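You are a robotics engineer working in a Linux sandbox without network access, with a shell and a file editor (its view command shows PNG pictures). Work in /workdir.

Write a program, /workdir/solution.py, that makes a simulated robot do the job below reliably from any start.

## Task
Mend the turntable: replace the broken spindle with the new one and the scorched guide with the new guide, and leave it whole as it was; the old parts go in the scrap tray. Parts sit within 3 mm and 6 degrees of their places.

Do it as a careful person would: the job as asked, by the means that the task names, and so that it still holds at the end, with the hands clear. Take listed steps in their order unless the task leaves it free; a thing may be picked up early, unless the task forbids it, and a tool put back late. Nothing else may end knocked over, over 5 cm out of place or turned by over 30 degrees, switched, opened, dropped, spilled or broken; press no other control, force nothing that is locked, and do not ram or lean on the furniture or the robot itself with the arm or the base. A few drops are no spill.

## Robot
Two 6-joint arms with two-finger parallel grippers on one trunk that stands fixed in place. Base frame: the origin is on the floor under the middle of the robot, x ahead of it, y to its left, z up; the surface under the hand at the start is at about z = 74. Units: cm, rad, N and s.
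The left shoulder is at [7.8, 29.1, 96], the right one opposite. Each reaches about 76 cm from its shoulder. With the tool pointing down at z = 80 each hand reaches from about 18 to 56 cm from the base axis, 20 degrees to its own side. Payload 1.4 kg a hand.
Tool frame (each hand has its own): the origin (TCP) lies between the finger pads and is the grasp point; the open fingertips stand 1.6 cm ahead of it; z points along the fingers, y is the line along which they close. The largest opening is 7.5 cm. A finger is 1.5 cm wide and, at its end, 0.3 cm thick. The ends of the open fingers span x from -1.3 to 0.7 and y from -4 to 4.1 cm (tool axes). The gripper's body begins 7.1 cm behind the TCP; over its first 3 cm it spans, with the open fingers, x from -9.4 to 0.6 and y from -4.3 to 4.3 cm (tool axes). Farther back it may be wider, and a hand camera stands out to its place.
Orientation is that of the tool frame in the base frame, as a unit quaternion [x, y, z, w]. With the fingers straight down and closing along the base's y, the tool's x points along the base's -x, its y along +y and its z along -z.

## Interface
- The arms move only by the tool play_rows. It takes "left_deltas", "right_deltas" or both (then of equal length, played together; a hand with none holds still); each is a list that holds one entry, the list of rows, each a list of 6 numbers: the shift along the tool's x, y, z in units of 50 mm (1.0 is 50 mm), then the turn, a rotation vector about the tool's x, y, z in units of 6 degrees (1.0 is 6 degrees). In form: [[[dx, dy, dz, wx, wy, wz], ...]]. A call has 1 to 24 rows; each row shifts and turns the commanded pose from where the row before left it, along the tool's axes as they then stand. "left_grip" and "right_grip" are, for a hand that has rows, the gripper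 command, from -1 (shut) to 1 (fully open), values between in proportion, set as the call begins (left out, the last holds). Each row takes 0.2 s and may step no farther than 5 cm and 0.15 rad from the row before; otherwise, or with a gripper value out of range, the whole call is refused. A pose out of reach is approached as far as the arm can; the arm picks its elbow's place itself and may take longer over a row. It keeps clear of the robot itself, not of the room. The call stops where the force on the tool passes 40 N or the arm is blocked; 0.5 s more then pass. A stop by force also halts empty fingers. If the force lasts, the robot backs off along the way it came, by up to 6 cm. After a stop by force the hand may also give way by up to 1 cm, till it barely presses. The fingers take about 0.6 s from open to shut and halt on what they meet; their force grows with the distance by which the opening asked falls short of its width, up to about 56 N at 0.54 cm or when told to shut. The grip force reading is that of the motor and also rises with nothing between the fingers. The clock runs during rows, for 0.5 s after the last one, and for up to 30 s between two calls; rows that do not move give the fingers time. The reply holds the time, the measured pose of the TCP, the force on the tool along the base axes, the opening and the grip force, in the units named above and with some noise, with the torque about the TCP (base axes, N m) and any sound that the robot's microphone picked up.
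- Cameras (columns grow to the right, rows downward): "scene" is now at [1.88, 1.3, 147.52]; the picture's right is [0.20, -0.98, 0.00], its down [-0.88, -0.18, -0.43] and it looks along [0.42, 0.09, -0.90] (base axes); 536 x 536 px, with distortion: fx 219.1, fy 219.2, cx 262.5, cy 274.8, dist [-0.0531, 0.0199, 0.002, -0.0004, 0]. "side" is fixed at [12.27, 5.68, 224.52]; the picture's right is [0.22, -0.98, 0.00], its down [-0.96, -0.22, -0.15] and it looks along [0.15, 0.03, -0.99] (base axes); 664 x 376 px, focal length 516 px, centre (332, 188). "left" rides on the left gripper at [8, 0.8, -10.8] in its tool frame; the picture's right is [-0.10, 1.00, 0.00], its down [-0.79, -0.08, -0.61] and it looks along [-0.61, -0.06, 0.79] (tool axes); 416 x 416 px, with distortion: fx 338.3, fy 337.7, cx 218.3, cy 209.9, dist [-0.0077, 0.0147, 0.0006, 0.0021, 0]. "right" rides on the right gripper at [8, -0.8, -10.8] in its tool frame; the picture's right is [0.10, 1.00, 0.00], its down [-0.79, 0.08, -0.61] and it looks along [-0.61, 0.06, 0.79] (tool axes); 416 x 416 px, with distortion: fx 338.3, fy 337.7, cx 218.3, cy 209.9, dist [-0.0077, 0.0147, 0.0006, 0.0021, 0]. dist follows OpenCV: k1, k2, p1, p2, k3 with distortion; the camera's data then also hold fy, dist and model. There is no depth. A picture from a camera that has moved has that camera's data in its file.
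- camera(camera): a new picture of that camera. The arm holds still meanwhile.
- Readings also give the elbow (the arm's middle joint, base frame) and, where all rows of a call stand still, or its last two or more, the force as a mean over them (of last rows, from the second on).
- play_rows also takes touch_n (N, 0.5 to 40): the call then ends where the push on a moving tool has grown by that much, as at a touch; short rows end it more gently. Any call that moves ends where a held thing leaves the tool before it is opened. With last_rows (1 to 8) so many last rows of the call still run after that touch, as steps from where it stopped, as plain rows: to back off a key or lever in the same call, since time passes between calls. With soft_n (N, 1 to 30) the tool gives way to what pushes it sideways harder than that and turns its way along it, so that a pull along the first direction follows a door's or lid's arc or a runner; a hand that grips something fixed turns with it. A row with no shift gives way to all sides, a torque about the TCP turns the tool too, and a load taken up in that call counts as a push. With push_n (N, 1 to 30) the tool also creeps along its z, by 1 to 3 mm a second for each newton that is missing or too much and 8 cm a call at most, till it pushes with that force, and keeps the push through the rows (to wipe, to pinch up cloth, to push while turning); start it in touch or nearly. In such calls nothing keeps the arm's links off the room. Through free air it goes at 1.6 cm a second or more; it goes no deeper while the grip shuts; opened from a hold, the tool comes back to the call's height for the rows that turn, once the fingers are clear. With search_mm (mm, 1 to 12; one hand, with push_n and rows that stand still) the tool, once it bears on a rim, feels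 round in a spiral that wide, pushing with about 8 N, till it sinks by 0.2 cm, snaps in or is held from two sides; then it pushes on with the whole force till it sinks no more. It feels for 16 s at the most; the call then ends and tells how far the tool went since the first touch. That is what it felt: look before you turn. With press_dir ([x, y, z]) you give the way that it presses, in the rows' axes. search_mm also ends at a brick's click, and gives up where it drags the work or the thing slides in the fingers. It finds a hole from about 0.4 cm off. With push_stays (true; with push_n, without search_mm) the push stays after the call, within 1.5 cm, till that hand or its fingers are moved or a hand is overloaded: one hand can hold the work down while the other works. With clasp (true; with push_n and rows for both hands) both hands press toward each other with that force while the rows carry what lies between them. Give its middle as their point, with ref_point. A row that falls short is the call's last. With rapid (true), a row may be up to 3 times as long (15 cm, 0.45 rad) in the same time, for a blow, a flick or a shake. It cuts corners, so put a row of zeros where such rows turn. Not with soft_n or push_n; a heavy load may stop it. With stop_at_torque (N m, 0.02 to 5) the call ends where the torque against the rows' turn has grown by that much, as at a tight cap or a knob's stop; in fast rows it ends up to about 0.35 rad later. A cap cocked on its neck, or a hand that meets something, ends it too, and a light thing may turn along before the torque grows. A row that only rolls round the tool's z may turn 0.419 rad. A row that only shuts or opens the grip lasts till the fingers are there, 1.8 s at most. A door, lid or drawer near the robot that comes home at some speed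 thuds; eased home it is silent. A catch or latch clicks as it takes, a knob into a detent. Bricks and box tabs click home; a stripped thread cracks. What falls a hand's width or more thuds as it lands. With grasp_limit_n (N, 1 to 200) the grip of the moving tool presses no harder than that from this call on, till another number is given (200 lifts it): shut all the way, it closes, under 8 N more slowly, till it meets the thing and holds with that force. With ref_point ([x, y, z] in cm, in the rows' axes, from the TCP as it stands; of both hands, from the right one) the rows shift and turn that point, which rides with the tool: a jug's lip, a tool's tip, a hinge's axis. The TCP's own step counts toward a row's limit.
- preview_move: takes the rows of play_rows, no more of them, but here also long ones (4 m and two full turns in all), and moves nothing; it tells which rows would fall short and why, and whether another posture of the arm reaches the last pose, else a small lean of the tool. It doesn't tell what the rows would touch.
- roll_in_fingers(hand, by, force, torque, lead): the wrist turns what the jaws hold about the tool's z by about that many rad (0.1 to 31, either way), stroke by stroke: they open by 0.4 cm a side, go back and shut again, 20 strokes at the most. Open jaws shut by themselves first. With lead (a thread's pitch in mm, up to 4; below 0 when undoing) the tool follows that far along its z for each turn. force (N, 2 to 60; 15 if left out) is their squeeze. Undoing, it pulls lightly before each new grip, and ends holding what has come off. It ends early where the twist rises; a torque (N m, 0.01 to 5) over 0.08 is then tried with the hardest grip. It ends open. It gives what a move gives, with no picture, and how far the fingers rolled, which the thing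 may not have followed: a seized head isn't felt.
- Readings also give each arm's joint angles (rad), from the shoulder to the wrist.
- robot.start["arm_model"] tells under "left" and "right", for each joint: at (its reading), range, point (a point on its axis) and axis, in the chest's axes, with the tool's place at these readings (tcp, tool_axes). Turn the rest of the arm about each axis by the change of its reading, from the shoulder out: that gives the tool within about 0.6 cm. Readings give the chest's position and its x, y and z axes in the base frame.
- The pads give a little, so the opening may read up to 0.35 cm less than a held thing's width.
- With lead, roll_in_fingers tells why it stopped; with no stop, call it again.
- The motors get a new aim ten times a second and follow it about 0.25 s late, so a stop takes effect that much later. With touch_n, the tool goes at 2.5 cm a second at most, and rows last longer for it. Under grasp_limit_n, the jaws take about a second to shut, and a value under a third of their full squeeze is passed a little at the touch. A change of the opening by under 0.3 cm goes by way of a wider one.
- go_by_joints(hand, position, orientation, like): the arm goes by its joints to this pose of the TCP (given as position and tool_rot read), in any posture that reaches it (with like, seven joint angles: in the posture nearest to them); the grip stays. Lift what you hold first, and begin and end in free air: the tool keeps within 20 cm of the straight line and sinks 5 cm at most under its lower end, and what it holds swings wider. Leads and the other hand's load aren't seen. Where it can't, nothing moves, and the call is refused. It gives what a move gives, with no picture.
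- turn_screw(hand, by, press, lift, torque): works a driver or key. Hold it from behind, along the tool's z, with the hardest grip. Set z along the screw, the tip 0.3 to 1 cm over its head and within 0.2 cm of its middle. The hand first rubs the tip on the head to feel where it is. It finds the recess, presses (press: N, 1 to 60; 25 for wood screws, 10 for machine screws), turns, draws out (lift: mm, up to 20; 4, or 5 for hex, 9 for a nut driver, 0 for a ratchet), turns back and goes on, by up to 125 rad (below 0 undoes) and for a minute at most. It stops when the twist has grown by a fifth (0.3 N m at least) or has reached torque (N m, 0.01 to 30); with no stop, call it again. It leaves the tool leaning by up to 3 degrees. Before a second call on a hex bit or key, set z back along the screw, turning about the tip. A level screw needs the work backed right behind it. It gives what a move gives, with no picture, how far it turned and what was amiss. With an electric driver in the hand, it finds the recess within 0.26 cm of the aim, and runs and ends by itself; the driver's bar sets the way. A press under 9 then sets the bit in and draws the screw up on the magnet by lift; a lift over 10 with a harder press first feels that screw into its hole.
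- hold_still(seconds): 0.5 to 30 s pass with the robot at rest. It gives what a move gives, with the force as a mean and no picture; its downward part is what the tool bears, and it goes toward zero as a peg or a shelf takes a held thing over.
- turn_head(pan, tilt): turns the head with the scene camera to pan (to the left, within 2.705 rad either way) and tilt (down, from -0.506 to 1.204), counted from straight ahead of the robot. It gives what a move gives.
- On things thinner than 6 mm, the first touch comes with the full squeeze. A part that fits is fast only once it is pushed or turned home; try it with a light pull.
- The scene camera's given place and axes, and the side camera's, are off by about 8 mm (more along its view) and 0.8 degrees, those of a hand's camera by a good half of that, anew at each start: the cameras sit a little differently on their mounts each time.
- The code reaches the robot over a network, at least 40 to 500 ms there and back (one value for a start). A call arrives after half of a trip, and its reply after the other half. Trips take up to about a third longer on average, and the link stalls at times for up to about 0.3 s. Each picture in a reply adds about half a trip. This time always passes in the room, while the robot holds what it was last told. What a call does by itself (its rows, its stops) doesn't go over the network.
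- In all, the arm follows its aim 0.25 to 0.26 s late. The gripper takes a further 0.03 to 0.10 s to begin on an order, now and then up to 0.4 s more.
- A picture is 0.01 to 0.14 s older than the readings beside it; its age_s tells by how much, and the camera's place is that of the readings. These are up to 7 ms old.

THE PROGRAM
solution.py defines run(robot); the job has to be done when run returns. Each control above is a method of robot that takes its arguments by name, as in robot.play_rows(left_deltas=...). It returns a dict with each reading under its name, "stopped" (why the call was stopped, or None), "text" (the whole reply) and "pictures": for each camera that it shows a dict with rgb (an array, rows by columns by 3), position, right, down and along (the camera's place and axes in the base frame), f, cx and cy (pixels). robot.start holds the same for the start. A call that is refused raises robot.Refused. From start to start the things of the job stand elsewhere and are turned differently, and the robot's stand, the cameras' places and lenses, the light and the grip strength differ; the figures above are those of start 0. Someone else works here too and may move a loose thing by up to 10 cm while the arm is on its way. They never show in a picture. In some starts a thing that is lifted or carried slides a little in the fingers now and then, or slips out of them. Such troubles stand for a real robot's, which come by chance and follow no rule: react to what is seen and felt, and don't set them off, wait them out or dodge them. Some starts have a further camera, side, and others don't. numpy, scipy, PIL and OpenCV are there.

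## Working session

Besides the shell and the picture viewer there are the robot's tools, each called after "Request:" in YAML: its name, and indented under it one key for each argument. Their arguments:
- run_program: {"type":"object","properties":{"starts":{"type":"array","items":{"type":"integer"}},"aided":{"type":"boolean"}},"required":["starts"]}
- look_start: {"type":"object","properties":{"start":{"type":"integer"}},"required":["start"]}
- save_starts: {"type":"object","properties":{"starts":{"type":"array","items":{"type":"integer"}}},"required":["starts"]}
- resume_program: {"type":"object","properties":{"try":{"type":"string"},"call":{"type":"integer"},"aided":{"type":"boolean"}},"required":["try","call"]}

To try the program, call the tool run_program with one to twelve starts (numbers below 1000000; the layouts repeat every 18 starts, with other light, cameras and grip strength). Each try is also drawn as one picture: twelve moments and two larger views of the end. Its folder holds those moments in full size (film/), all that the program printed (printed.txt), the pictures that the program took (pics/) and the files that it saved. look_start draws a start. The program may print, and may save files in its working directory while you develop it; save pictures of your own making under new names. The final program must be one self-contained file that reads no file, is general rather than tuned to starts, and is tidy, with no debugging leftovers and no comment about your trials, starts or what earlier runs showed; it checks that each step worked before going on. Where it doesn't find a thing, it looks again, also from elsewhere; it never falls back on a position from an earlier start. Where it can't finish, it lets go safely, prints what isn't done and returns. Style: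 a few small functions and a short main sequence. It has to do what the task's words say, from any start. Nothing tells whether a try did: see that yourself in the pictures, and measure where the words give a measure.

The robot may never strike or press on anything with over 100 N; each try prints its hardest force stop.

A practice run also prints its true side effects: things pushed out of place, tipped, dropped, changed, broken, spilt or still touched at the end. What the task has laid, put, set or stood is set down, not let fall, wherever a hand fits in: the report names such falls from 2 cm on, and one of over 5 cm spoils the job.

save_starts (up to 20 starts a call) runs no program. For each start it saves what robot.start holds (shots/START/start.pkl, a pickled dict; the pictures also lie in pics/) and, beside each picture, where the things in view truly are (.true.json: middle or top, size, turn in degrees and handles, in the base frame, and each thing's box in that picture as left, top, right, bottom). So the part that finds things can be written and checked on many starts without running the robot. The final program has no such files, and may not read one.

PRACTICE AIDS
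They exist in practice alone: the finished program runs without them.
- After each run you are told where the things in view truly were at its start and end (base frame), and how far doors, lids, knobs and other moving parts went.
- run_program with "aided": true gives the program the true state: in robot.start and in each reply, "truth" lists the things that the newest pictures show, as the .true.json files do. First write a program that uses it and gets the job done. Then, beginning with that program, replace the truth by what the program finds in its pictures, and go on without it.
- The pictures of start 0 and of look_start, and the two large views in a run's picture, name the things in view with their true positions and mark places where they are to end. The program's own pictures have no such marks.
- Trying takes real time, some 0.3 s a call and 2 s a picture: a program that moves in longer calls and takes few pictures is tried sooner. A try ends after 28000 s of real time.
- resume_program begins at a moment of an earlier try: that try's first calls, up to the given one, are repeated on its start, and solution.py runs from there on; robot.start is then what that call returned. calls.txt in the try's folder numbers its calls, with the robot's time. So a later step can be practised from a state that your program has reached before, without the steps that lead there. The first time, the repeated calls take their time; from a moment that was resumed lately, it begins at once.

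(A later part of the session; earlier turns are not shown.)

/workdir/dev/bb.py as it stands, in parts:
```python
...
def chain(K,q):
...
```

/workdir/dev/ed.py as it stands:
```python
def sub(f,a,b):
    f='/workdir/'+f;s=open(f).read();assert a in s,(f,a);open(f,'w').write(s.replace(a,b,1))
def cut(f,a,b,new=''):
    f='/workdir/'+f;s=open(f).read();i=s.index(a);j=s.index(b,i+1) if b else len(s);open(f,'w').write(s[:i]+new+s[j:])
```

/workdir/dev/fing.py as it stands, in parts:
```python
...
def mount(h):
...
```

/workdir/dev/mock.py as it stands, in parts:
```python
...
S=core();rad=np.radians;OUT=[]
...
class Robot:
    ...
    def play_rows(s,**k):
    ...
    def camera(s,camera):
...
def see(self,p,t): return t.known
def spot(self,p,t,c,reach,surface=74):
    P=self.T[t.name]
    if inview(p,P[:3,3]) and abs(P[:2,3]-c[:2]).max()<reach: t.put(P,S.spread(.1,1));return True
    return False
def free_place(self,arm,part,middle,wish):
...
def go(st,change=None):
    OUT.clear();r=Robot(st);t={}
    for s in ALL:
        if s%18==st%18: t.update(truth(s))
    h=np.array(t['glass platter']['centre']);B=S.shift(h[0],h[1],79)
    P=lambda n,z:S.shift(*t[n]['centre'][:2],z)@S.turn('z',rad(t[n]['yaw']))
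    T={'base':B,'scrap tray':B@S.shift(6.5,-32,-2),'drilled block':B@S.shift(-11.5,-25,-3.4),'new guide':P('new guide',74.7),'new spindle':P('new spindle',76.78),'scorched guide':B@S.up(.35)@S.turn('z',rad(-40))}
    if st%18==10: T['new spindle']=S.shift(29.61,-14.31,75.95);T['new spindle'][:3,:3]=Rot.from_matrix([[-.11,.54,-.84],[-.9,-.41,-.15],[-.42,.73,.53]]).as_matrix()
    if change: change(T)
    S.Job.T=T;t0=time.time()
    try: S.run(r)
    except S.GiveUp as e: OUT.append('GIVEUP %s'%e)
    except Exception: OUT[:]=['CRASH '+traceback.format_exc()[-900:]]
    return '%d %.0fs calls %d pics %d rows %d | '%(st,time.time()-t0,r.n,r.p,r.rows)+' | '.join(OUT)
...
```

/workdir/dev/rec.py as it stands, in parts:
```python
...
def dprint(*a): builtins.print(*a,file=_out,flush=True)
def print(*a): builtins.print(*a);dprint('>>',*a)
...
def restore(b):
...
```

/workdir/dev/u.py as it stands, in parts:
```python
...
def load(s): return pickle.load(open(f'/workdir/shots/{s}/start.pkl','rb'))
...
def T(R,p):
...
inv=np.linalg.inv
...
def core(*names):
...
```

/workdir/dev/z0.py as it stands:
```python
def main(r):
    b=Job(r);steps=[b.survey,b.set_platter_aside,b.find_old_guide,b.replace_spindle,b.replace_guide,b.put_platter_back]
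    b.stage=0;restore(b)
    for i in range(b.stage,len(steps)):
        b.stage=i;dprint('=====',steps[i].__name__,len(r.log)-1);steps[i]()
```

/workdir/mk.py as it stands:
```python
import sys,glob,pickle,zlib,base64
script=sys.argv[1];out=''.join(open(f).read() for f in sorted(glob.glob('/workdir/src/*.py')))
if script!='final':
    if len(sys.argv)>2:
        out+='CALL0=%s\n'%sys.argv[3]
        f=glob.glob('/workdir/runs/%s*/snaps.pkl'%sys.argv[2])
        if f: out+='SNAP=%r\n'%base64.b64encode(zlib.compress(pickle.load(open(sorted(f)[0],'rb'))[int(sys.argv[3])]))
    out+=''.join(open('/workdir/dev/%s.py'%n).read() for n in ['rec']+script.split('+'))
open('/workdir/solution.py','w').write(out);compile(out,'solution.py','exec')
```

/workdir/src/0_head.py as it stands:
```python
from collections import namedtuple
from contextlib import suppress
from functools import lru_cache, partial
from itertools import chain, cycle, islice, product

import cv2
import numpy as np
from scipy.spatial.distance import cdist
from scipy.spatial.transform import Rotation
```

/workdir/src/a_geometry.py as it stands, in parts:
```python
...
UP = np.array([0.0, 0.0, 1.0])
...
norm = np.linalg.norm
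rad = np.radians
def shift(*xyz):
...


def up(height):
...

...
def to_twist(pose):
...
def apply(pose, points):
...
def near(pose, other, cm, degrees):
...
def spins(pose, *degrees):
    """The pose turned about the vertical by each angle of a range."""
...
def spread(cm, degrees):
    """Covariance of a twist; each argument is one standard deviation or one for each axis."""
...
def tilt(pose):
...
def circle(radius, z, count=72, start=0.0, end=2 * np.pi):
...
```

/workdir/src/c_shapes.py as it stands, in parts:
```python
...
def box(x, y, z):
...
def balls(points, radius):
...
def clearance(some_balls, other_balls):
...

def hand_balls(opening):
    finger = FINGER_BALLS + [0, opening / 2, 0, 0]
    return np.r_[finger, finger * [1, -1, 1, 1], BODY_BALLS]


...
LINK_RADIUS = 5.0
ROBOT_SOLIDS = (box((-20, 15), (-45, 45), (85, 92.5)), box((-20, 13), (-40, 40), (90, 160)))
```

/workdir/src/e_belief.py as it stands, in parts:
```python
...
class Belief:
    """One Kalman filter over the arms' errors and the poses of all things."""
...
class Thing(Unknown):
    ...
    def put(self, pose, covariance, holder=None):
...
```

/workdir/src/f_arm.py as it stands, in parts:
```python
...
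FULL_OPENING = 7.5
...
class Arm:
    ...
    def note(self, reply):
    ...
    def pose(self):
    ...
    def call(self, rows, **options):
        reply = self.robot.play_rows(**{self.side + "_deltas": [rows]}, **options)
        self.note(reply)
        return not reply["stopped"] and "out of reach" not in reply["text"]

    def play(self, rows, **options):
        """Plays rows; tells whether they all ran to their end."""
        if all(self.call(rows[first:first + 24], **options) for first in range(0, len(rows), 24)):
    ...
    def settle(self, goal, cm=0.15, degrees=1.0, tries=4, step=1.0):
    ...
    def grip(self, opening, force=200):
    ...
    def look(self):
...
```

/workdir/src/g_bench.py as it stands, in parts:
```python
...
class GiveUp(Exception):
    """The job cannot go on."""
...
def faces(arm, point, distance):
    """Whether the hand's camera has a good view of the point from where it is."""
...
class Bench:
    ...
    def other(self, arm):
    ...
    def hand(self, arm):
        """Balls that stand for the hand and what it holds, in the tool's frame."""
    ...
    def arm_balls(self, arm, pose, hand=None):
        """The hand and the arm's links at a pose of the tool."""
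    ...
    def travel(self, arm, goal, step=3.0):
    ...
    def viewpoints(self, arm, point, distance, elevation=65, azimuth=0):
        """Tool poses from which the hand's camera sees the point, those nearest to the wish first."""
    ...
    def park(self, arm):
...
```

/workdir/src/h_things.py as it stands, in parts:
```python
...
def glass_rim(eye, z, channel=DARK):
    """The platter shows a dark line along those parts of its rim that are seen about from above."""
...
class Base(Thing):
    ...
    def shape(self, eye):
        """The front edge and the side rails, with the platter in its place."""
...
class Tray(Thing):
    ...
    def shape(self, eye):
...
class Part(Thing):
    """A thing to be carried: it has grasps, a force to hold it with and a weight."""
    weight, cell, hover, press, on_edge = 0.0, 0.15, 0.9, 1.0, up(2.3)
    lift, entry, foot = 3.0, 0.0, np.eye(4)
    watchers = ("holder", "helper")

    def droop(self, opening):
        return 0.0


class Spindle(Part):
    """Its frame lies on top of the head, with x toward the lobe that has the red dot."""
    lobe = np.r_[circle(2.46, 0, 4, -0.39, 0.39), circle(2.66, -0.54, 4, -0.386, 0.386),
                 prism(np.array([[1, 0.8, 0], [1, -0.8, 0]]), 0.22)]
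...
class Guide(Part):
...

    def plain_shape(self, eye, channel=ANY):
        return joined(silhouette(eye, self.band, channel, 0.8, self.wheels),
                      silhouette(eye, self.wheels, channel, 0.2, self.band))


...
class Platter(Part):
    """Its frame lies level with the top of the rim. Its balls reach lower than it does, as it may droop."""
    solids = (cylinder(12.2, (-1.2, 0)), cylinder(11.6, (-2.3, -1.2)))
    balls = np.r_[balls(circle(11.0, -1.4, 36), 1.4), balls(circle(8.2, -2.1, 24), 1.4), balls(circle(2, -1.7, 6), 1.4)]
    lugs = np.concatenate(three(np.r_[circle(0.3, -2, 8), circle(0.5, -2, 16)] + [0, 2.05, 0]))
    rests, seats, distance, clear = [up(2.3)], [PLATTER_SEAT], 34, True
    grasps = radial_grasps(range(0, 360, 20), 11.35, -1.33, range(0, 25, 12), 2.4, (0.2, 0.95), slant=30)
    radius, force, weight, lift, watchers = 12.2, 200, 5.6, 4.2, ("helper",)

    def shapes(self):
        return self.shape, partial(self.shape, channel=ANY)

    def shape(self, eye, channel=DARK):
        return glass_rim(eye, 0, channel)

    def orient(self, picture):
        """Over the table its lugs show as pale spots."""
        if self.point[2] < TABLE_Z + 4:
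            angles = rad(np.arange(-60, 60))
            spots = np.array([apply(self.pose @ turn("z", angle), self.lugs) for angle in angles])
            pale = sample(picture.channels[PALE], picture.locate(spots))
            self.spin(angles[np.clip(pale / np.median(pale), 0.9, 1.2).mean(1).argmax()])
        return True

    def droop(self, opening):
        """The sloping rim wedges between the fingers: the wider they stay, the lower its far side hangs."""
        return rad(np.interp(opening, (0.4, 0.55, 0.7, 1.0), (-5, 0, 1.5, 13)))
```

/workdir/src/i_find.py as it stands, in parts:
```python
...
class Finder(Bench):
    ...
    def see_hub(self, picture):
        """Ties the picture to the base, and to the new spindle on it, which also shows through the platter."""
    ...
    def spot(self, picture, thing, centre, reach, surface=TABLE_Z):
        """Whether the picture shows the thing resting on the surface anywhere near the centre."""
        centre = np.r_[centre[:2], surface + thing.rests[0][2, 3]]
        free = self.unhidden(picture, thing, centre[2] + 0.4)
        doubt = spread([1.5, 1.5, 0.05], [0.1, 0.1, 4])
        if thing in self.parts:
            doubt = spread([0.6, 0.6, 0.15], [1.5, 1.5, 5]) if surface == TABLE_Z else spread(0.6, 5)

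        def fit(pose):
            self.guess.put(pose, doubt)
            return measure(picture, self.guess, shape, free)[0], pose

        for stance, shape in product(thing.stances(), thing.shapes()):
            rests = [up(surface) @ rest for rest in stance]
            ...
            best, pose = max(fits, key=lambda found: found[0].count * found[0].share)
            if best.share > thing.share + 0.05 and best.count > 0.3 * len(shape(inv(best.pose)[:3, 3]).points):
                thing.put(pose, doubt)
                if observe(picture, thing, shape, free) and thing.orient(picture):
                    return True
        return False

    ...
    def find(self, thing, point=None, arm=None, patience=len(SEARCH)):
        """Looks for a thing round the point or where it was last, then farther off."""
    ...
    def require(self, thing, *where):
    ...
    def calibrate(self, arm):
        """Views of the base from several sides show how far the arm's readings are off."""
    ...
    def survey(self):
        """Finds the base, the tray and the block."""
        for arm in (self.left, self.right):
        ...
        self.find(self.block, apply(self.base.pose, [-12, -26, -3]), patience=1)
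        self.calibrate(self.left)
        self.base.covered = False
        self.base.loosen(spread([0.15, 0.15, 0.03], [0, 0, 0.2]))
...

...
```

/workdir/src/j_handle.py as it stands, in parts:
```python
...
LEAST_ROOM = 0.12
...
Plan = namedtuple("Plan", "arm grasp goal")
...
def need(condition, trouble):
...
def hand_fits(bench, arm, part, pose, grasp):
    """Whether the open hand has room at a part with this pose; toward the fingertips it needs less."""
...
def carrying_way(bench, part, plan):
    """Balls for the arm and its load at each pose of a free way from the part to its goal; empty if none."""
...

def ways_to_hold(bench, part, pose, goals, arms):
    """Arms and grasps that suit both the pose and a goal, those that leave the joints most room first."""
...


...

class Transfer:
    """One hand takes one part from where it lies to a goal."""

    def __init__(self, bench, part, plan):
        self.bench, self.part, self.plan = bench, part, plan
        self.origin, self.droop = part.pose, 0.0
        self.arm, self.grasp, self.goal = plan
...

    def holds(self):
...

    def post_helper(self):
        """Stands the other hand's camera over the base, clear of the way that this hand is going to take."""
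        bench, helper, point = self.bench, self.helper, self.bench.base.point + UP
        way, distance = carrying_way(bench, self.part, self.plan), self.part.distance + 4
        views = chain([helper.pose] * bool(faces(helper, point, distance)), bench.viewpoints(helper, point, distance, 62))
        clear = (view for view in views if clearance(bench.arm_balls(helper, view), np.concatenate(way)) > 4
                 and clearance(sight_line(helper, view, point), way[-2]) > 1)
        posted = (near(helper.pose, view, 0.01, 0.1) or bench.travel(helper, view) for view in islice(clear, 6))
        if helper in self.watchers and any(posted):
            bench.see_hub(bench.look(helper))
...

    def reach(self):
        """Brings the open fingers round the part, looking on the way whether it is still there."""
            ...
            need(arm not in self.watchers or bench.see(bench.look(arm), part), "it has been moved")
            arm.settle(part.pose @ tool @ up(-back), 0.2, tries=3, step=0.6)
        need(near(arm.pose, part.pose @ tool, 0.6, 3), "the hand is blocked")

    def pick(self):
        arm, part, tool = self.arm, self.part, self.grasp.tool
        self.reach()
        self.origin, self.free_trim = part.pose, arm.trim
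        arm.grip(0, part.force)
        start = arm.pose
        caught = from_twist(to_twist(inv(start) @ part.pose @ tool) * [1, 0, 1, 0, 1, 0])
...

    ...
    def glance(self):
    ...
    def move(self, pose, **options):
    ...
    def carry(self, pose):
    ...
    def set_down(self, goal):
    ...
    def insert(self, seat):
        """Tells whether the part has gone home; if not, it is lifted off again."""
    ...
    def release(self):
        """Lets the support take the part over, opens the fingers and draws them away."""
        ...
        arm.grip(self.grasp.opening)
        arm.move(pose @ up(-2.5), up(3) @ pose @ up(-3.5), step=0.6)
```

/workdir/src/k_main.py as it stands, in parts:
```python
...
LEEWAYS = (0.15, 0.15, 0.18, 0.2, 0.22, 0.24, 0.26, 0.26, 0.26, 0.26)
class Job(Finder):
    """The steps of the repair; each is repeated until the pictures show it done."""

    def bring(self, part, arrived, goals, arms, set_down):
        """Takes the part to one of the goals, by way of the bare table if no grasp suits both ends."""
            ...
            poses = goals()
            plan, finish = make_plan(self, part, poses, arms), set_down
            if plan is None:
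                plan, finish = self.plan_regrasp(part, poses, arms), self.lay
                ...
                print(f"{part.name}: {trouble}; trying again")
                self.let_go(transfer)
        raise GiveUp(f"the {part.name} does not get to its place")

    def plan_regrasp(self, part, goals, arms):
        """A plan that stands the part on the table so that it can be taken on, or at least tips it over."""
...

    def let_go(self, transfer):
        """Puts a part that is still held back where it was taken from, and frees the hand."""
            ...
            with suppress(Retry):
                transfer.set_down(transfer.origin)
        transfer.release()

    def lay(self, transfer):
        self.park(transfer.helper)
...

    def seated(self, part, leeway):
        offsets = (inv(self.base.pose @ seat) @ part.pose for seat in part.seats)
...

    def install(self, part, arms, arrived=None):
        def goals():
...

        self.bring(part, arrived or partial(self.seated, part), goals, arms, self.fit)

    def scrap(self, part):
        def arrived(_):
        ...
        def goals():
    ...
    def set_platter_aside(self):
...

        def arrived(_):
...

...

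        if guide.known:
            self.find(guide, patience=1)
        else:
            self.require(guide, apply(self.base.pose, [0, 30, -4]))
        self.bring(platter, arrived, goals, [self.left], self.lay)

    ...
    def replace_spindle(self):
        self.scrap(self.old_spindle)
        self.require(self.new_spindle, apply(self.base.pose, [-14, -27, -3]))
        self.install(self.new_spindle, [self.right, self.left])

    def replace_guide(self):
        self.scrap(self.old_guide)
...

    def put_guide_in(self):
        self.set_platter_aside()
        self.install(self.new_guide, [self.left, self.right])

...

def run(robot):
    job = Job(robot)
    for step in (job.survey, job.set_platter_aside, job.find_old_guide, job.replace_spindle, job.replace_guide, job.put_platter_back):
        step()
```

```bash
cd /workdir/dev; cat > e.py <<'E'
from ed import *
sub('src/c_shapes.py',"box((-20, 15), (-45, 45), (85, 92.5))","box((-20, 15.5), (-45, 45), (79, 92.5))")
sub('src/c_shapes.py','''def hand_balls(''','''def in_sight(eye, points, some_balls):
    """How many of the points no ball hides from the eye."""
    rays, centres = points - eye, some_balls[:, :3] - eye
    shares = np.clip(rays @ centres.T / (rays ** 2).sum(1, keepdims=True), 0, 1)
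    return (norm(centres - shares[..., None] * rays[:, None], axis=2) > some_balls[:, 3]).all(1).sum()


def hand_balls(''')
cut('src/j_handle.py','def ways_to_hold','class Transfer','''def watching_posts(bench, part, plan):
    """Poses from which the other hand's camera sees the part over the base, clear of the way that it comes."""
    helper, point, distance = bench.other(plan.arm), bench.base.point + UP, part.distance + 4
    way = np.concatenate(carrying_way(bench, part, plan))
    holder = bench.arm_balls(plan.arm, plan.goal @ plan.grasp.tool, hand_balls(0))
    for view in chain([helper.pose] * bool(faces(helper, point, distance)), bench.viewpoints(helper, point, distance, 62)):
        eye = apply(view, helper.mount[:3, 3])
        edges = apply(plan.goal, part.rim(apply(inv(plan.goal), eye)))
        if (in_sight(eye, edges, holder) > 55 and in_sight(eye, point[None], holder)
                and clearance(bench.arm_balls(helper, view), way) > 4):
            yield view


def ways_to_hold(bench, part, pose, goals, arms):
    """Arms and grasps that suit both the pose and a goal: first those that leave the joints room and have not failed."""
    options = []
    turns = [norm(to_twist(inv(pose) @ goal)[3:]) for goal in goals]
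    for (rank, arm), grasp in product(enumerate(arms), part.grasps):
        room = min(arm.room(pose @ grasp.tool), 0.5)
        if room > LEAST_ROOM and hand_fits(bench, arm, part, pose, grasp):
            cost = grasp.cost + 0.2 * rank + 0.15 * sum(near(pose @ grasp.tool, tool, 5, 30) for tool in part.failed)
            for goal, angle in zip(goals, turns):
                least = min(room, arm.room(goal @ grasp.tool))
                if least > LEAST_ROOM:
                    options.append((cost + 0.02 * angle - least, Plan(arm, grasp, goal)))
    plans = (plan for _, plan in sorted(options, key=lambda option: option[0]))
    return (plan for plan in plans if hand_fits(bench, plan.arm, part, plan.goal, plan.grasp))


def make_plan(bench, part, goals, arms, watched=False):
    """The best plan that has a free way and, if it is to be watched and can be, a place for the other hand."""
    plans = islice(ways_to_hold(bench, part, part.pose, goals, arms), 40)
    preferred, others = tee(plan for plan in plans if carrying_way(bench, part, plan))
    if watched:
        preferred = (plan for plan in preferred if list(islice(watching_posts(bench, part, plan), 1)))
    return next(chain(preferred, others), None)


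''')
sub('src/0_head.py','islice, product','islice, product, tee')
cut('src/j_handle.py','    def post_helper','    def reach','''    def post_helper(self):
        bench, helper = self.bench, self.helper
        posts = islice(watching_posts(bench, self.part, self.plan), 6 if helper in self.watchers else 0)
        if any(near(helper.pose, post, 0.01, 0.1) or bench.travel(helper, post) for post in posts):
            bench.see_hub(bench.look(helper))
        else:
            bench.park(helper)

''')
sub('src/j_handle.py','''    def pick(self):
        arm, part, tool = self.arm, self.part, self.grasp.tool
        self.reach()
        self.origin, self.free_trim = part.pose, arm.trim
        arm.grip(0, part.force)
''','''    def shut(self):
        """Fingers that stay too wide have gone too deep; then they try again a little higher."""
        arm, part = self.arm, self.part
        arm.grip(0, part.force)
        for _ in range(3):
            if arm.opening > min(self.grasp.widths[1], part.snug):
                arm.grip(self.grasp.opening)
                part.anchor = up(0.3) @ part.anchor
                arm.settle(part.pose @ self.grasp.tool, 0.15, tries=2, step=0.6)
                arm.grip(0, part.force)

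    def pick(self):
        arm, part, tool = self.arm, self.part, self.grasp.tool
        self.reach()
        self.origin, self.free_trim = part.pose, arm.trim
        self.shut()
''')
sub('src/h_things.py','''    watchers = ("holder", "helper")
''','''    watchers, failed, snug = ("holder", "helper"), (), FULL_OPENING
''')
sub('src/h_things.py','''    def plain_shape(self''','''    def rim(self, eye):
        return circle(7.5, 0.4, 80)

    def plain_shape(self''')
sub('src/h_things.py','''        return glass_rim(eye, 0, channel)
''','''        return glass_rim(eye, 0, channel)

    def rim(self, eye):
        return self.shape(eye).points
''')
sub('src/h_things.py','''radius, force, weight, lift, watchers = 12.2, 200, 5.6, 4.2, ("helper",)''','''radius, force, snug, weight, lift, watchers = 12.2, 200, 0.72, 5.6, 4.2, ("helper",)''')
sub('src/k_main.py','''            plan, finish = make_plan(self, part, poses, arms), set_down
''','''            plan, finish = make_plan(self, part, poses, arms, set_down == self.fit and "helper" in part.watchers), set_down
''')
sub('src/k_main.py','''                self.let_go(transfer)
''','''                part.failed += (transfer.origin @ plan.grasp.tool,)
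                self.let_go(transfer)
''')
sub('src/k_main.py','''                transfer.set_down(transfer.origin)
        transfer.release()
''','''                transfer.set_down(transfer.origin)
        if transfer.begun:
            transfer.release()
''')
sub('src/j_handle.py','''self.origin, self.droop = part.pose, 0.0''','''self.origin, self.droop, self.begun = part.pose, 0.0, False''')
sub('src/j_handle.py','''            arm.settle(part.pose @ tool @ up(-back)''','''            self.begun = True
            arm.settle(part.pose @ tool @ up(-back)''')
sub('dev/mock.py',"    if change: change(T)","    if st%18 in (10,17,2): T['drilled block']=S.shift(*{10:(36.2,-15.4),17:(28.6,-14.9),2:(38.1,-22.5)}[st%18],75.6)\n    if change: change(T)")
E
python e.py; time python mock.py
```

```text
1 19s calls 171 pics 57 rows 1411 | gp:l o2 0.61/32 0.94/32 | bs:r o6 0.54/24 1.10/24 | ns:r o6 0.37/24 0.34/24 | sg:r o2 0.54/12 1.03/12 | ng:l o2 0.93/12 0.91/12 | gp:l o2 0.94/32 0.61/32
2 13s calls 192 pics 64 rows 1465 | gp:l o2 0.56/32 0.68/32 | bs:r o6 0.54/24 0.78/24 | ns:r o6 0.63/24 0.54/24 | sg:r o2 0.57/12 0.91/12 | ng:l o2 1.06/12 0.74/12 | gp:l o2 0.87/37 0.59/38 | gp:l o2 0.74/32 0.74/32
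3 15s calls 193 pics 64 rows 1485 | gp:l o2 0.68/32 0.69/32 | bs:r o6 0.62/18 1.09/18 | ns:r o6 0.63/18 0.62/18 | sg:r o2 0.58/12 1.04/12 | ng:l o2 0.52/12 0.56/12 | gp:l o2 0.84/37 0.49/38 | gp:l o2 0.95/32 0.95/32
4 10s calls 169 pics 58 rows 1255 | gp:l o2 0.93/32 1.00/32 | bs:r o6 0.59/12 0.50/12 | ns:r o6 0.62/12 0.59/12 | sg:r o2 0.54/12 0.81/12 | ng:l o2 1.02/24 0.63/24 | gp:l o2 1.00/32 0.93/32
5 12s calls 192 pics 64 rows 1441 | gp:l o2 0.92/32 0.99/32 | bs:r o6 0.88/12 0.99/12 | ns:r o7 0.75/30 0.57/30 | sg:r o2 0.82/12 0.88/12 | ng:l o2 0.62/12 0.89/12 | gp:l o2 0.99/32 0.92/32 | gp:l o2 0.88/32 0.88/32
6 12s calls 178 pics 58 rows 1429 | gp:l o2 0.96/32 0.60/32 | bs:r o6 0.71/12 0.92/12 | ns:r o6 0.51/6 0.43/6 | sg:r o2 0.58/12 1.03/12 | ng:l o2 0.99/12 0.76/12 | gp:l o2 0.60/32 0.96/32
7 18s calls 180 pics 58 rows 1479 | gp:l o2 0.60/32 0.52/32 | bs:r o6 0.49/30 1.14/30 | ns:r o6 0.48/36 0.40/36 | sg:r o2 0.52/24 1.06/24 | ng:l o2 0.53/12 0.82/12 | gp:l o2 0.34/32 0.37/32
8 12s calls 173 pics 58 rows 1400 | gp:l o2 0.65/32 0.49/32 | bs:r o6 0.90/12 1.02/12 | ns:r o6 0.38/12 0.90/12 | sg:r o2 0.85/12 1.12/12 | ng:l o2 1.09/12 0.74/12 | gp:l o2 0.49/32 0.65/32
9 10s calls 170 pics 58 rows 1279 | gp:l o2 0.82/32 0.99/32 | bs:r o6 0.80/12 0.86/12 | ns:r o6 0.70/12 0.80/12 | sg:r o2 0.75/12 1.00/12 | ng:l o2 1.10/12 0.64/12 | gp:l o2 0.99/32 0.82/32
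10 18s calls 74 pics 25 rows 623 | gp:l o2 0.55/32 0.73/32 | bs:r o6 0.62/42 0.85/42 | GIVEUP no hand can take the new spindle
11 17s calls 173 pics 58 rows 1364 | gp:l o2 0.85/32 0.59/32 | bs:r o6 0.59/24 1.05/24 | ns:r o6 0.59/24 0.59/24 | sg:r o2 0.55/12 1.03/12 | ng:l o2 0.52/12 0.78/12 | gp:l o2 0.74/32 0.41/32
12 10s calls 169 pics 58 rows 1270 | gp:l o2 0.93/32 0.96/32 | bs:r o6 0.59/12 0.50/12 | ns:r o6 0.54/12 0.59/12 | sg:r o2 0.54/12 0.81/12 | ng:l o2 0.97/24 0.63/24 | gp:l o2 0.96/32 0.93/32
13 11s calls 174 pics 58 rows 1363 | gp:l o2 0.61/32 0.53/32 | bs:r o6 0.59/24 1.05/24 | ns:r o6 0.51/24 0.46/24 | sg:r o2 0.55/12 1.03/12 | ng:l o2 0.63/12 0.72/12 | gp:l o2 0.53/32 0.61/32
14 12s calls 176 pics 58 rows 1412 | gp:l o2 0.50/32 0.88/32 | bs:r o6 0.62/18 1.09/18 | ns:l o6 0.49/18 0.34/18 | sg:r o2 0.58/12 1.04/12 | ng:l o2 0.52/12 0.66/12 | gp:l o2 0.88/32 0.50/32
15 11s calls 173 pics 58 rows 1369 | gp:l o2 0.68/32 0.84/32 | bs:r o6 0.54/24 0.78/24 | ns:r o6 0.30/18 0.25/18 | sg:r o2 0.57/12 0.91/12 | ng:l o2 0.74/12 0.74/12 | gp:l o2 0.84/32 0.68/32
16 18s calls 175 pics 57 rows 1446 | gp:l o2 0.61/32 0.86/32 | bs:r o6 0.54/24 1.10/24 | ns:l o6 0.64/24 0.94/24 | sg:r o2 0.54/12 1.03/12 | ng:l o2 1.06/12 0.91/12 | gp:l o2 0.86/32 0.61/32
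17 54s calls 176 pics 58 rows 1455 | gp:l o2 0.60/32 0.81/32 | bs:r o6 0.49/30 1.14/30 | ns:l o6 0.69/12 0.87/12 | sg:r o2 0.52/24 1.06/24 | ng:l o2 1.04/12 0.96/12 | gp:l o2 0.64/32 0.32/32
18 11s calls 175 pics 58 rows 1388 | gp:l o2 0.72/32 0.54/32 | bs:r o6 0.58/18 1.11/18 | ns:r o7 0.55/24 0.41/24 | sg:r o2 0.60/12 0.96/12 | ng:l o2 0.93/12 0.98/12 | gp:l o2 0.54/32 0.72/32
real	2m36.422s
user	4m31.812s
sys	0m2.435s
```

```bash
cd /workdir/dev; cat > e.py <<'E'
from ed import *
cut('src/k_main.py','    def plan_regrasp','    def let_go','''    def stopovers(self, part, goals, arms):
        """Lists of poses on the bare table that bring the part nearer to its goals, the most useful first."""
        def leading(poses, targets):
            good = np.array([any(ways_to_hold(self, part, pose, targets, arms)) for pose in poses])
            safe = good & np.roll(good, 1) & np.roll(good, -1)
            return list(compress(poses, safe if safe.any() else good))

        wish = apply(self.base.pose, [-12, 34 * arms[0].outward, -5])
        place = self.free_place(arms[0], part, wish, wish)
        stands = spins(shift(place) @ part.rests[0], 0, 360, 15)
        yield leading(stands, goals)
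        if tilt(part.pose) > rad(20):
            turned = spins(shift(place - part.point) @ up(part.height()) @ part.pose, 0, 360, 15)
            yield leading(turned, goals)
            yield stands
            yield leading(turned, stands)
            yield spins(shift(place) @ part.on_edge, 0, 360, 15)

    def plan_regrasp(self, part, goals, arms):
        for poses in self.stopovers(part, goals, arms):
            plan = make_plan(self, part, poses, arms)
            if plan:
                return plan
        raise GiveUp(f"no hand can take the {part.name}")

''')
sub('src/0_head.py','chain, cycle','chain, compress, cycle')
sub('src/h_things.py','''    def droop(self, opening):
        return 0.0
''','''    def droop(self, opening):
        return 0.0

    def height(self):
        """How far its frame lies over its lowest point."""
        return (self.balls[:, 3] - self.balls[:, :3] @ self.pose[2, :3]).max()
''')
E
python e.py; python - <<'E'
from u import *
S=core();b=S.Belief();p=S.Spindle(b,'s')
for P in (p.rests[0],p.lying,p.on_head): p.put(P,S.spread(1,1));print(P[2,3],p.height())
E
time python mock.py 10
```

```text
2.78 2.75
1.95 1.9136499512621357
0.0 0.3500000000000003
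10 27s calls 224 pics 74 rows 1676 | gp:l o2 0.55/32 0.73/32 | bs:r o6 0.62/42 0.85/42 | ns:r o7 0.87/4 0.95/4 | ns:r o7 0.51/40 0.62/18 | ns:r o6 0.40/36 0.40/36 | sg:r o2 0.54/36 1.14/36 | ng:l o2 0.83/12 0.87/12 | gp:l o2 0.84/32 0.45/32 | gp:l o2 0.65/32 0.65/32
real	0m27.902s
user	0m27.463s
sys	0m0.324s
```

```bash
cd /workdir/dev; cat > jumps.py <<'E'
from u import *
import sys
for d in sorted(glob.glob('/workdir/runs/%s*'%sys.argv[1])):
    try: L=pickle.load(open(d+'/log.pkl','rb'))
    except Exception: continue
    last={};shut=[]
    for i,(n,k,o) in enumerate(L):
        if not o: continue
        if n!='camera' and max(o.get('left_gripper_force',0),o.get('right_gripper_force',0))>8: shut.append((i,o['left_position'] if o['left_gripper_force']>8 else o['right_position']))
        for t in o.get('truth',[]):
            c=np.array(t['centre']);p=last.get(t['name'])
            if p is not None and np.linalg.norm(c-p[1])>1.0 and not any(p[0]-3<=j<=i and np.linalg.norm(p[1]-x)<14 for j,x in shut): print(d[-12:],t['name'],p[0],p[1],i,c)
            last[t['name']]=(i,c)
E
python jumps.py 0
```

```text
Traceback (most recent call last):
  File "/workdir/dev/jumps.py", line 11, in <module>
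    c=np.array(t['centre']);p=last.get(t['name'])
               ~^^^^^^^^^^
KeyError: 'centre'
```

```bash
cd /workdir/dev; sed -i "s/for t in o.get('truth',\[\]):/for t in [t for t in o.get('truth',[]) if 'centre' in t]:/" jumps.py; python jumps.py 0 | head -40
```

```text
/021_start18 second scorched guide wheel 245 [39.2 16.7 79.7] 259 [39.4 16.6 85.1]
s/027_start8 glass platter 111 [40.3 -8.2 81.6] 112 [40.2 -9.2 81.4]
s/027_start8 scorched guide 181 [36.9 -6.1 79.6] 182 [37.7 -7.  79.2]
s/027_start8 second scorched guide wheel 181 [36.3  1.9 80. ] 182 [37.   1.  79.2]
s/030_start8 first scorched guide wheel 130 [ 44.  -14.1  80. ] 146 [ 50.6 -44.4  75.1]
s/030_start8 first new guide wheel 151 [50.8 21.  74.7] 162 [ 34.  -13.7  82.2]
s/030_start8 first new guide wheel 162 [ 34.  -13.7  82.2] 163 [ 33.9 -13.8  80.2]
s/035_start3 first scorched guide wheel 132 [50.3 -1.1 79.5] 150 [ 55.7 -34.   75.1]
s/035_start3 first new guide wheel 158 [45.5 29.4 74.7] 167 [49.3 -2.1 81.6]
s/035_start3 first new guide wheel 167 [49.3 -2.1 81.6] 168 [49.3 -2.4 79.9]
s/035_start4 new guide 43 [52.1 22.5 74.7] 44 [53.3 40.9 74.8]
s/035_start4 first new guide wheel 43 [54.6 14.9 74.7] 44 [56.5 33.6 74.7]
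s/035_start4 new guide 45 [53.7 41.3 75. ] 46 [53.6 40.2 74.7]
s/035_start4 first scorched guide wheel 116 [ 54.  -12.1  79.2] 134 [ 60.8 -44.2  75.1]
s/035_start4 glass platter 155 [44.6 46.3 76.6] 156 [45.7 46.3 75.2]
s/035_start8 first scorched guide wheel 125 [ 44.4 -12.1  79.2] 140 [ 50.6 -44.5  75.1]
s/035_start8 first new guide wheel 147 [50.8 21.  74.7] 156 [ 44.1 -12.   81.7]
s/035_start8 first new guide wheel 156 [ 44.1 -12.   81.7] 157 [ 44.4 -12.3  80.1]
s/036_start3 first scorched guide wheel 146 [50.1 -1.  79.5] 164 [ 55.7 -34.1  75.1]
s/036_start3 first new guide wheel 177 [45.5 29.5 74.7] 178 [45.6 29.6 77.6]
s/036_start3 first new guide wheel 179 [45.6 29.6 77.6] 180 [50.8  1.9 84.6]
s/036_start3 first new guide wheel 182 [49.3 -2.  82. ] 183 [49.7 -2.2 80.3]
s/036_start4 first scorched guide wheel 191 [ 54.3 -12.1  79.2] 207 [ 60.6 -44.5  75.1]
s/036_start4 first new guide wheel 214 [54.6 14.9 74.7] 226 [ 54.  -12.5  82. ]
s/036_start4 first new guide wheel 226 [ 54.  -12.5  82. ] 227 [ 54.1 -12.3  79.7]
s/036_start4 first new guide wheel 229 [ 54.1 -11.9  79.3] 230 [ 54.5 -12.2  80.7]
s/036_start5 first scorched guide wheel 218 [39.3 -7.1 79.2] 232 [ 45.6 -39.5  75.1]
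s/036_start5 first new guide wheel 246 [37.  21.2 74.7] 247 [36.6 21.1 77.5]
s/036_start5 first new guide wheel 248 [36.6 21.1 77.5] 249 [36.6 21.3 74.7]
s/036_start5 first new guide wheel 267 [36.6 21.4 74.7] 268 [36.4 21.4 77.6]
s/036_start8 first scorched guide wheel 137 [ 44.3 -12.2  79.2] 152 [ 51.1 -44.7  75.1]
s/036_start8 first new guide wheel 179 [50.8 21.2 74.7] 187 [ 44.2 -11.9  81.9]
s/036_start8 first new guide wheel 187 [ 44.2 -11.9  81.9] 188 [ 44.7 -12.2  80.2]
s/039_start0 first scorched guide wheel 197 [44.1  3.1 79.2] 218 [ 50.5 -29.7  75.1]
s/039_start0 first new guide wheel 239 [35.2 33.7 74.7] 249 [44.3  2.8 82. ]
s/039_start0 first new guide wheel 249 [44.3  2.8 82. ] 250 [44.7  2.8 80.4]
s/039_start1 second scorched guide wheel 212 [39.4 20.9 79.2] 237 [ 46.9 -11.3  75.1]
s/039_start1 first new guide wheel 261 [35.  36.8 74.7] 262 [34.9 36.7 77.5]
s/039_start1 first new guide wheel 268 [44.2  7.9 81.8] 269 [44.5  7.6 80.2]
/039_start14 first scorched guide wheel 239 [49.2 -2.1 79.2] 263 [ 55.6 -34.3  75.1]
```

```bash
cd /workdir/dev; cat > e.py <<'E'
from ed import *
cut('src/k_main.py','    def bring','    def stopovers','''    def bring(self, part, arrived, goals, arms, fitting=False):
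        """Takes the part to one of the goals, by way of the bare table if no grasp suits both ends."""
        for leeway in LEEWAYS:
            self.require(part)
            if arrived(leeway):
                return
            poses = goals()
            plan = make_plan(self, part, poses, arms, watched=fitting and "helper" in part.watchers)
            transfer = Transfer(self, part, plan or self.plan_regrasp(part, poses, arms))
            try:
                transfer.fit() if plan and fitting else transfer.lay()
            except Retry as trouble:
                print(f"{part.name}: {trouble}; trying again")
                part.failed += (transfer.origin @ transfer.grasp.tool,)
            finally:
                transfer.let_go()
        raise GiveUp(f"the {part.name} does not get to its place")

''')
cut('src/k_main.py','    def let_go','    def seated')
cut('src/k_main.py','\n\ndef run(robot)',None,'''
    def check_scrap(self):
        self.scrap(self.old_spindle)
        self.scrap(self.old_guide)

    def clear_hands(self):
        for arm in (self.left, self.right, self.left):
            self.park(arm)


def run(robot):
    job = Job(robot)
    to_do = {"find the things": job.survey,
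             "take the platter off": job.set_platter_aside,
             "see how the old guide lies": job.find_old_guide,
             "replace the spindle": job.replace_spindle,
             "replace the guide": job.replace_guide,
             "put the platter back": job.put_platter_back,
             "check the scrap tray": job.check_scrap}
    try:
        for name, step in list(to_do.items()):
            step()
            del to_do[name]
        print("The turntable is mended.")
    except GiveUp as reason:
        print(f"Stopped, as {reason}. Not done: {', '.join(to_do)}.")
    finally:
        job.clear_hands()
''')
sub('src/k_main.py','''        self.require(self.new_spindle, apply(self.base.pose, [-14, -27, -3]))
''','')
sub('src/k_main.py','''        if guide.known:
            self.find(guide, patience=1)
        else:
            self.require(guide, apply(self.base.pose, [0, 30, -4]))
''','')
sub('src/k_main.py','''    def put_guide_in(self):
''','''    def put_guide_in(self):
        self.find(self.new_guide, patience=1)
''')
sub('src/i_find.py','''        self.calibrate(self.left)
''','''        self.require(self.new_spindle, apply(self.base.pose, [-14, -27, -3]))
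        self.calibrate(self.left)
        self.require(self.new_guide, apply(self.base.pose, [0, 30, -4]))
''')
sub('src/i_find.py','"""Finds the base, the tray and the block."""','"""Finds all that stands on the table; the old parts are taken to be in their places."""')
sub('src/i_find.py','''            if best.share > thing.share + 0.05 and best.count > 0.3 * len(shape(inv(best.pose)[:3, 3]).points):
''','''            convincing = best.share > thing.share + 0.05 and best.count > 0.3 * len(shape(inv(best.pose)[:3, 3]).points)
            if convincing and not self.is_twin(thing, picture.camera.pose @ best.pose):
''')
sub('src/i_find.py','''    def spot(self''','''    def is_twin(self, thing, pose):
        """Whether what has been seen at this pose is the other part of the same kind."""
        return any(part.known and part is not thing and part.balls is thing.balls
                   and norm(part.point - pose[:3, 3]) < 3 for part in self.parts)

    def spot(self''')
sub('src/j_handle.py','''        arm.move(pose @ up(-2.5), up(3) @ pose @ up(-3.5), step=0.6)''','''        arm.move(pose @ up(-2.5), up(3) @ pose @ up(-3.5), step=0.6)
        self.begun = False

    def let_go(self):
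        """Puts a part that is still held back where it was taken from, and frees the hand."""
        if self.holds():
            with suppress(Retry):
                self.set_down(self.origin)
        if self.begun:
            self.release()

    def lay(self):
        self.bench.park(self.helper)
        self.pick()
        self.glance()
        self.set_down(self.goal)
        self.release()

    def fit(self):
        seat = min(self.part.seats, key=lambda seat: norm(to_twist(inv(self.goal) @ self.bench.base.pose @ seat)))
        self.post_helper()
        self.pick()
        self.glance()
        self.carry(up(self.part.lift) @ self.goal)
        need(any(self.insert(seat) for _ in range(6)), "it does not go home")
        self.release()''')
sub('src/f_arm.py','''        reply = self.robot.play_rows(**{self.side + "_deltas": [rows]}, **options)
        self.note(reply)
''','''        try:
            reply = self.robot.play_rows(**{self.side + "_deltas": [rows]}, **options)
        except self.robot.Refused:
            return False
        self.note(reply)
''')
open('/workdir/dev/z0.py','w').write('''def main(r):
    b=Job(r);steps=[b.survey,b.set_platter_aside,b.find_old_guide,b.replace_spindle,b.replace_guide,b.put_platter_back,b.check_scrap,b.clear_hands]
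    b.stage=0;restore(b)
    for i in range(b.stage,len(steps)):
        b.stage=i;dprint('=====',steps[i].__name__,len(r.log)-1);steps[i]()
''')
E
python e.py; python mock.py 4 10; cd ..; python mk.py z0
```

```text
4 2s calls 27 pics 13 rows 211 | CRASH Traceback (most recent call last):
  File "/workdir/dev/mock.py", line 50, in go
    try: S.run(r)
         ~~~~~^^^
  File "/workdir/src/k_main.py", line 144, in run
    step()
    ~~~~^^
  File "/workdir/src/k_main.py", line 84, in set_platter_aside
    self.bring(platter, arrived, goals, [self.left], self.lay)
                                                     ^^^^^^^^
AttributeError: 'Job' object has no attribute 'lay'
```

```bash
cd /workdir/dev; sed -i 's/, self.lay)/)/; s/arms, self.fit)/arms, fitting=True)/' ../src/k_main.py; python mock.py 4 10; cd ..; python mk.py z0
```

```text
4 10s calls 175 pics 62 rows 1288 | gp:l o2 0.93/32 1.00/32 | bs:r o6 0.59/12 0.50/12 | ns:r o6 0.62/12 0.59/12 | sg:r o2 0.54/12 0.81/12 | ng:l o2 1.02/24 0.63/24 | gp:l o2 1.00/32 0.93/32 |    >> The turntable is mended.
10 29s calls 231 pics 78 rows 1718 | gp:l o2 0.55/32 0.73/32 | bs:r o6 0.62/42 0.85/42 | ns:r o7 0.87/4 0.95/4 | ns:r o7 0.51/40 0.62/18 | ns:r o6 0.40/36 0.40/36 | sg:r o2 0.54/36 1.14/36 | ng:l o2 0.83/12 0.87/12 | gp:l o2 0.84/32 0.45/32 | gp:l o2 0.65/32 0.65/32 |    >> The turntable is mended.
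```

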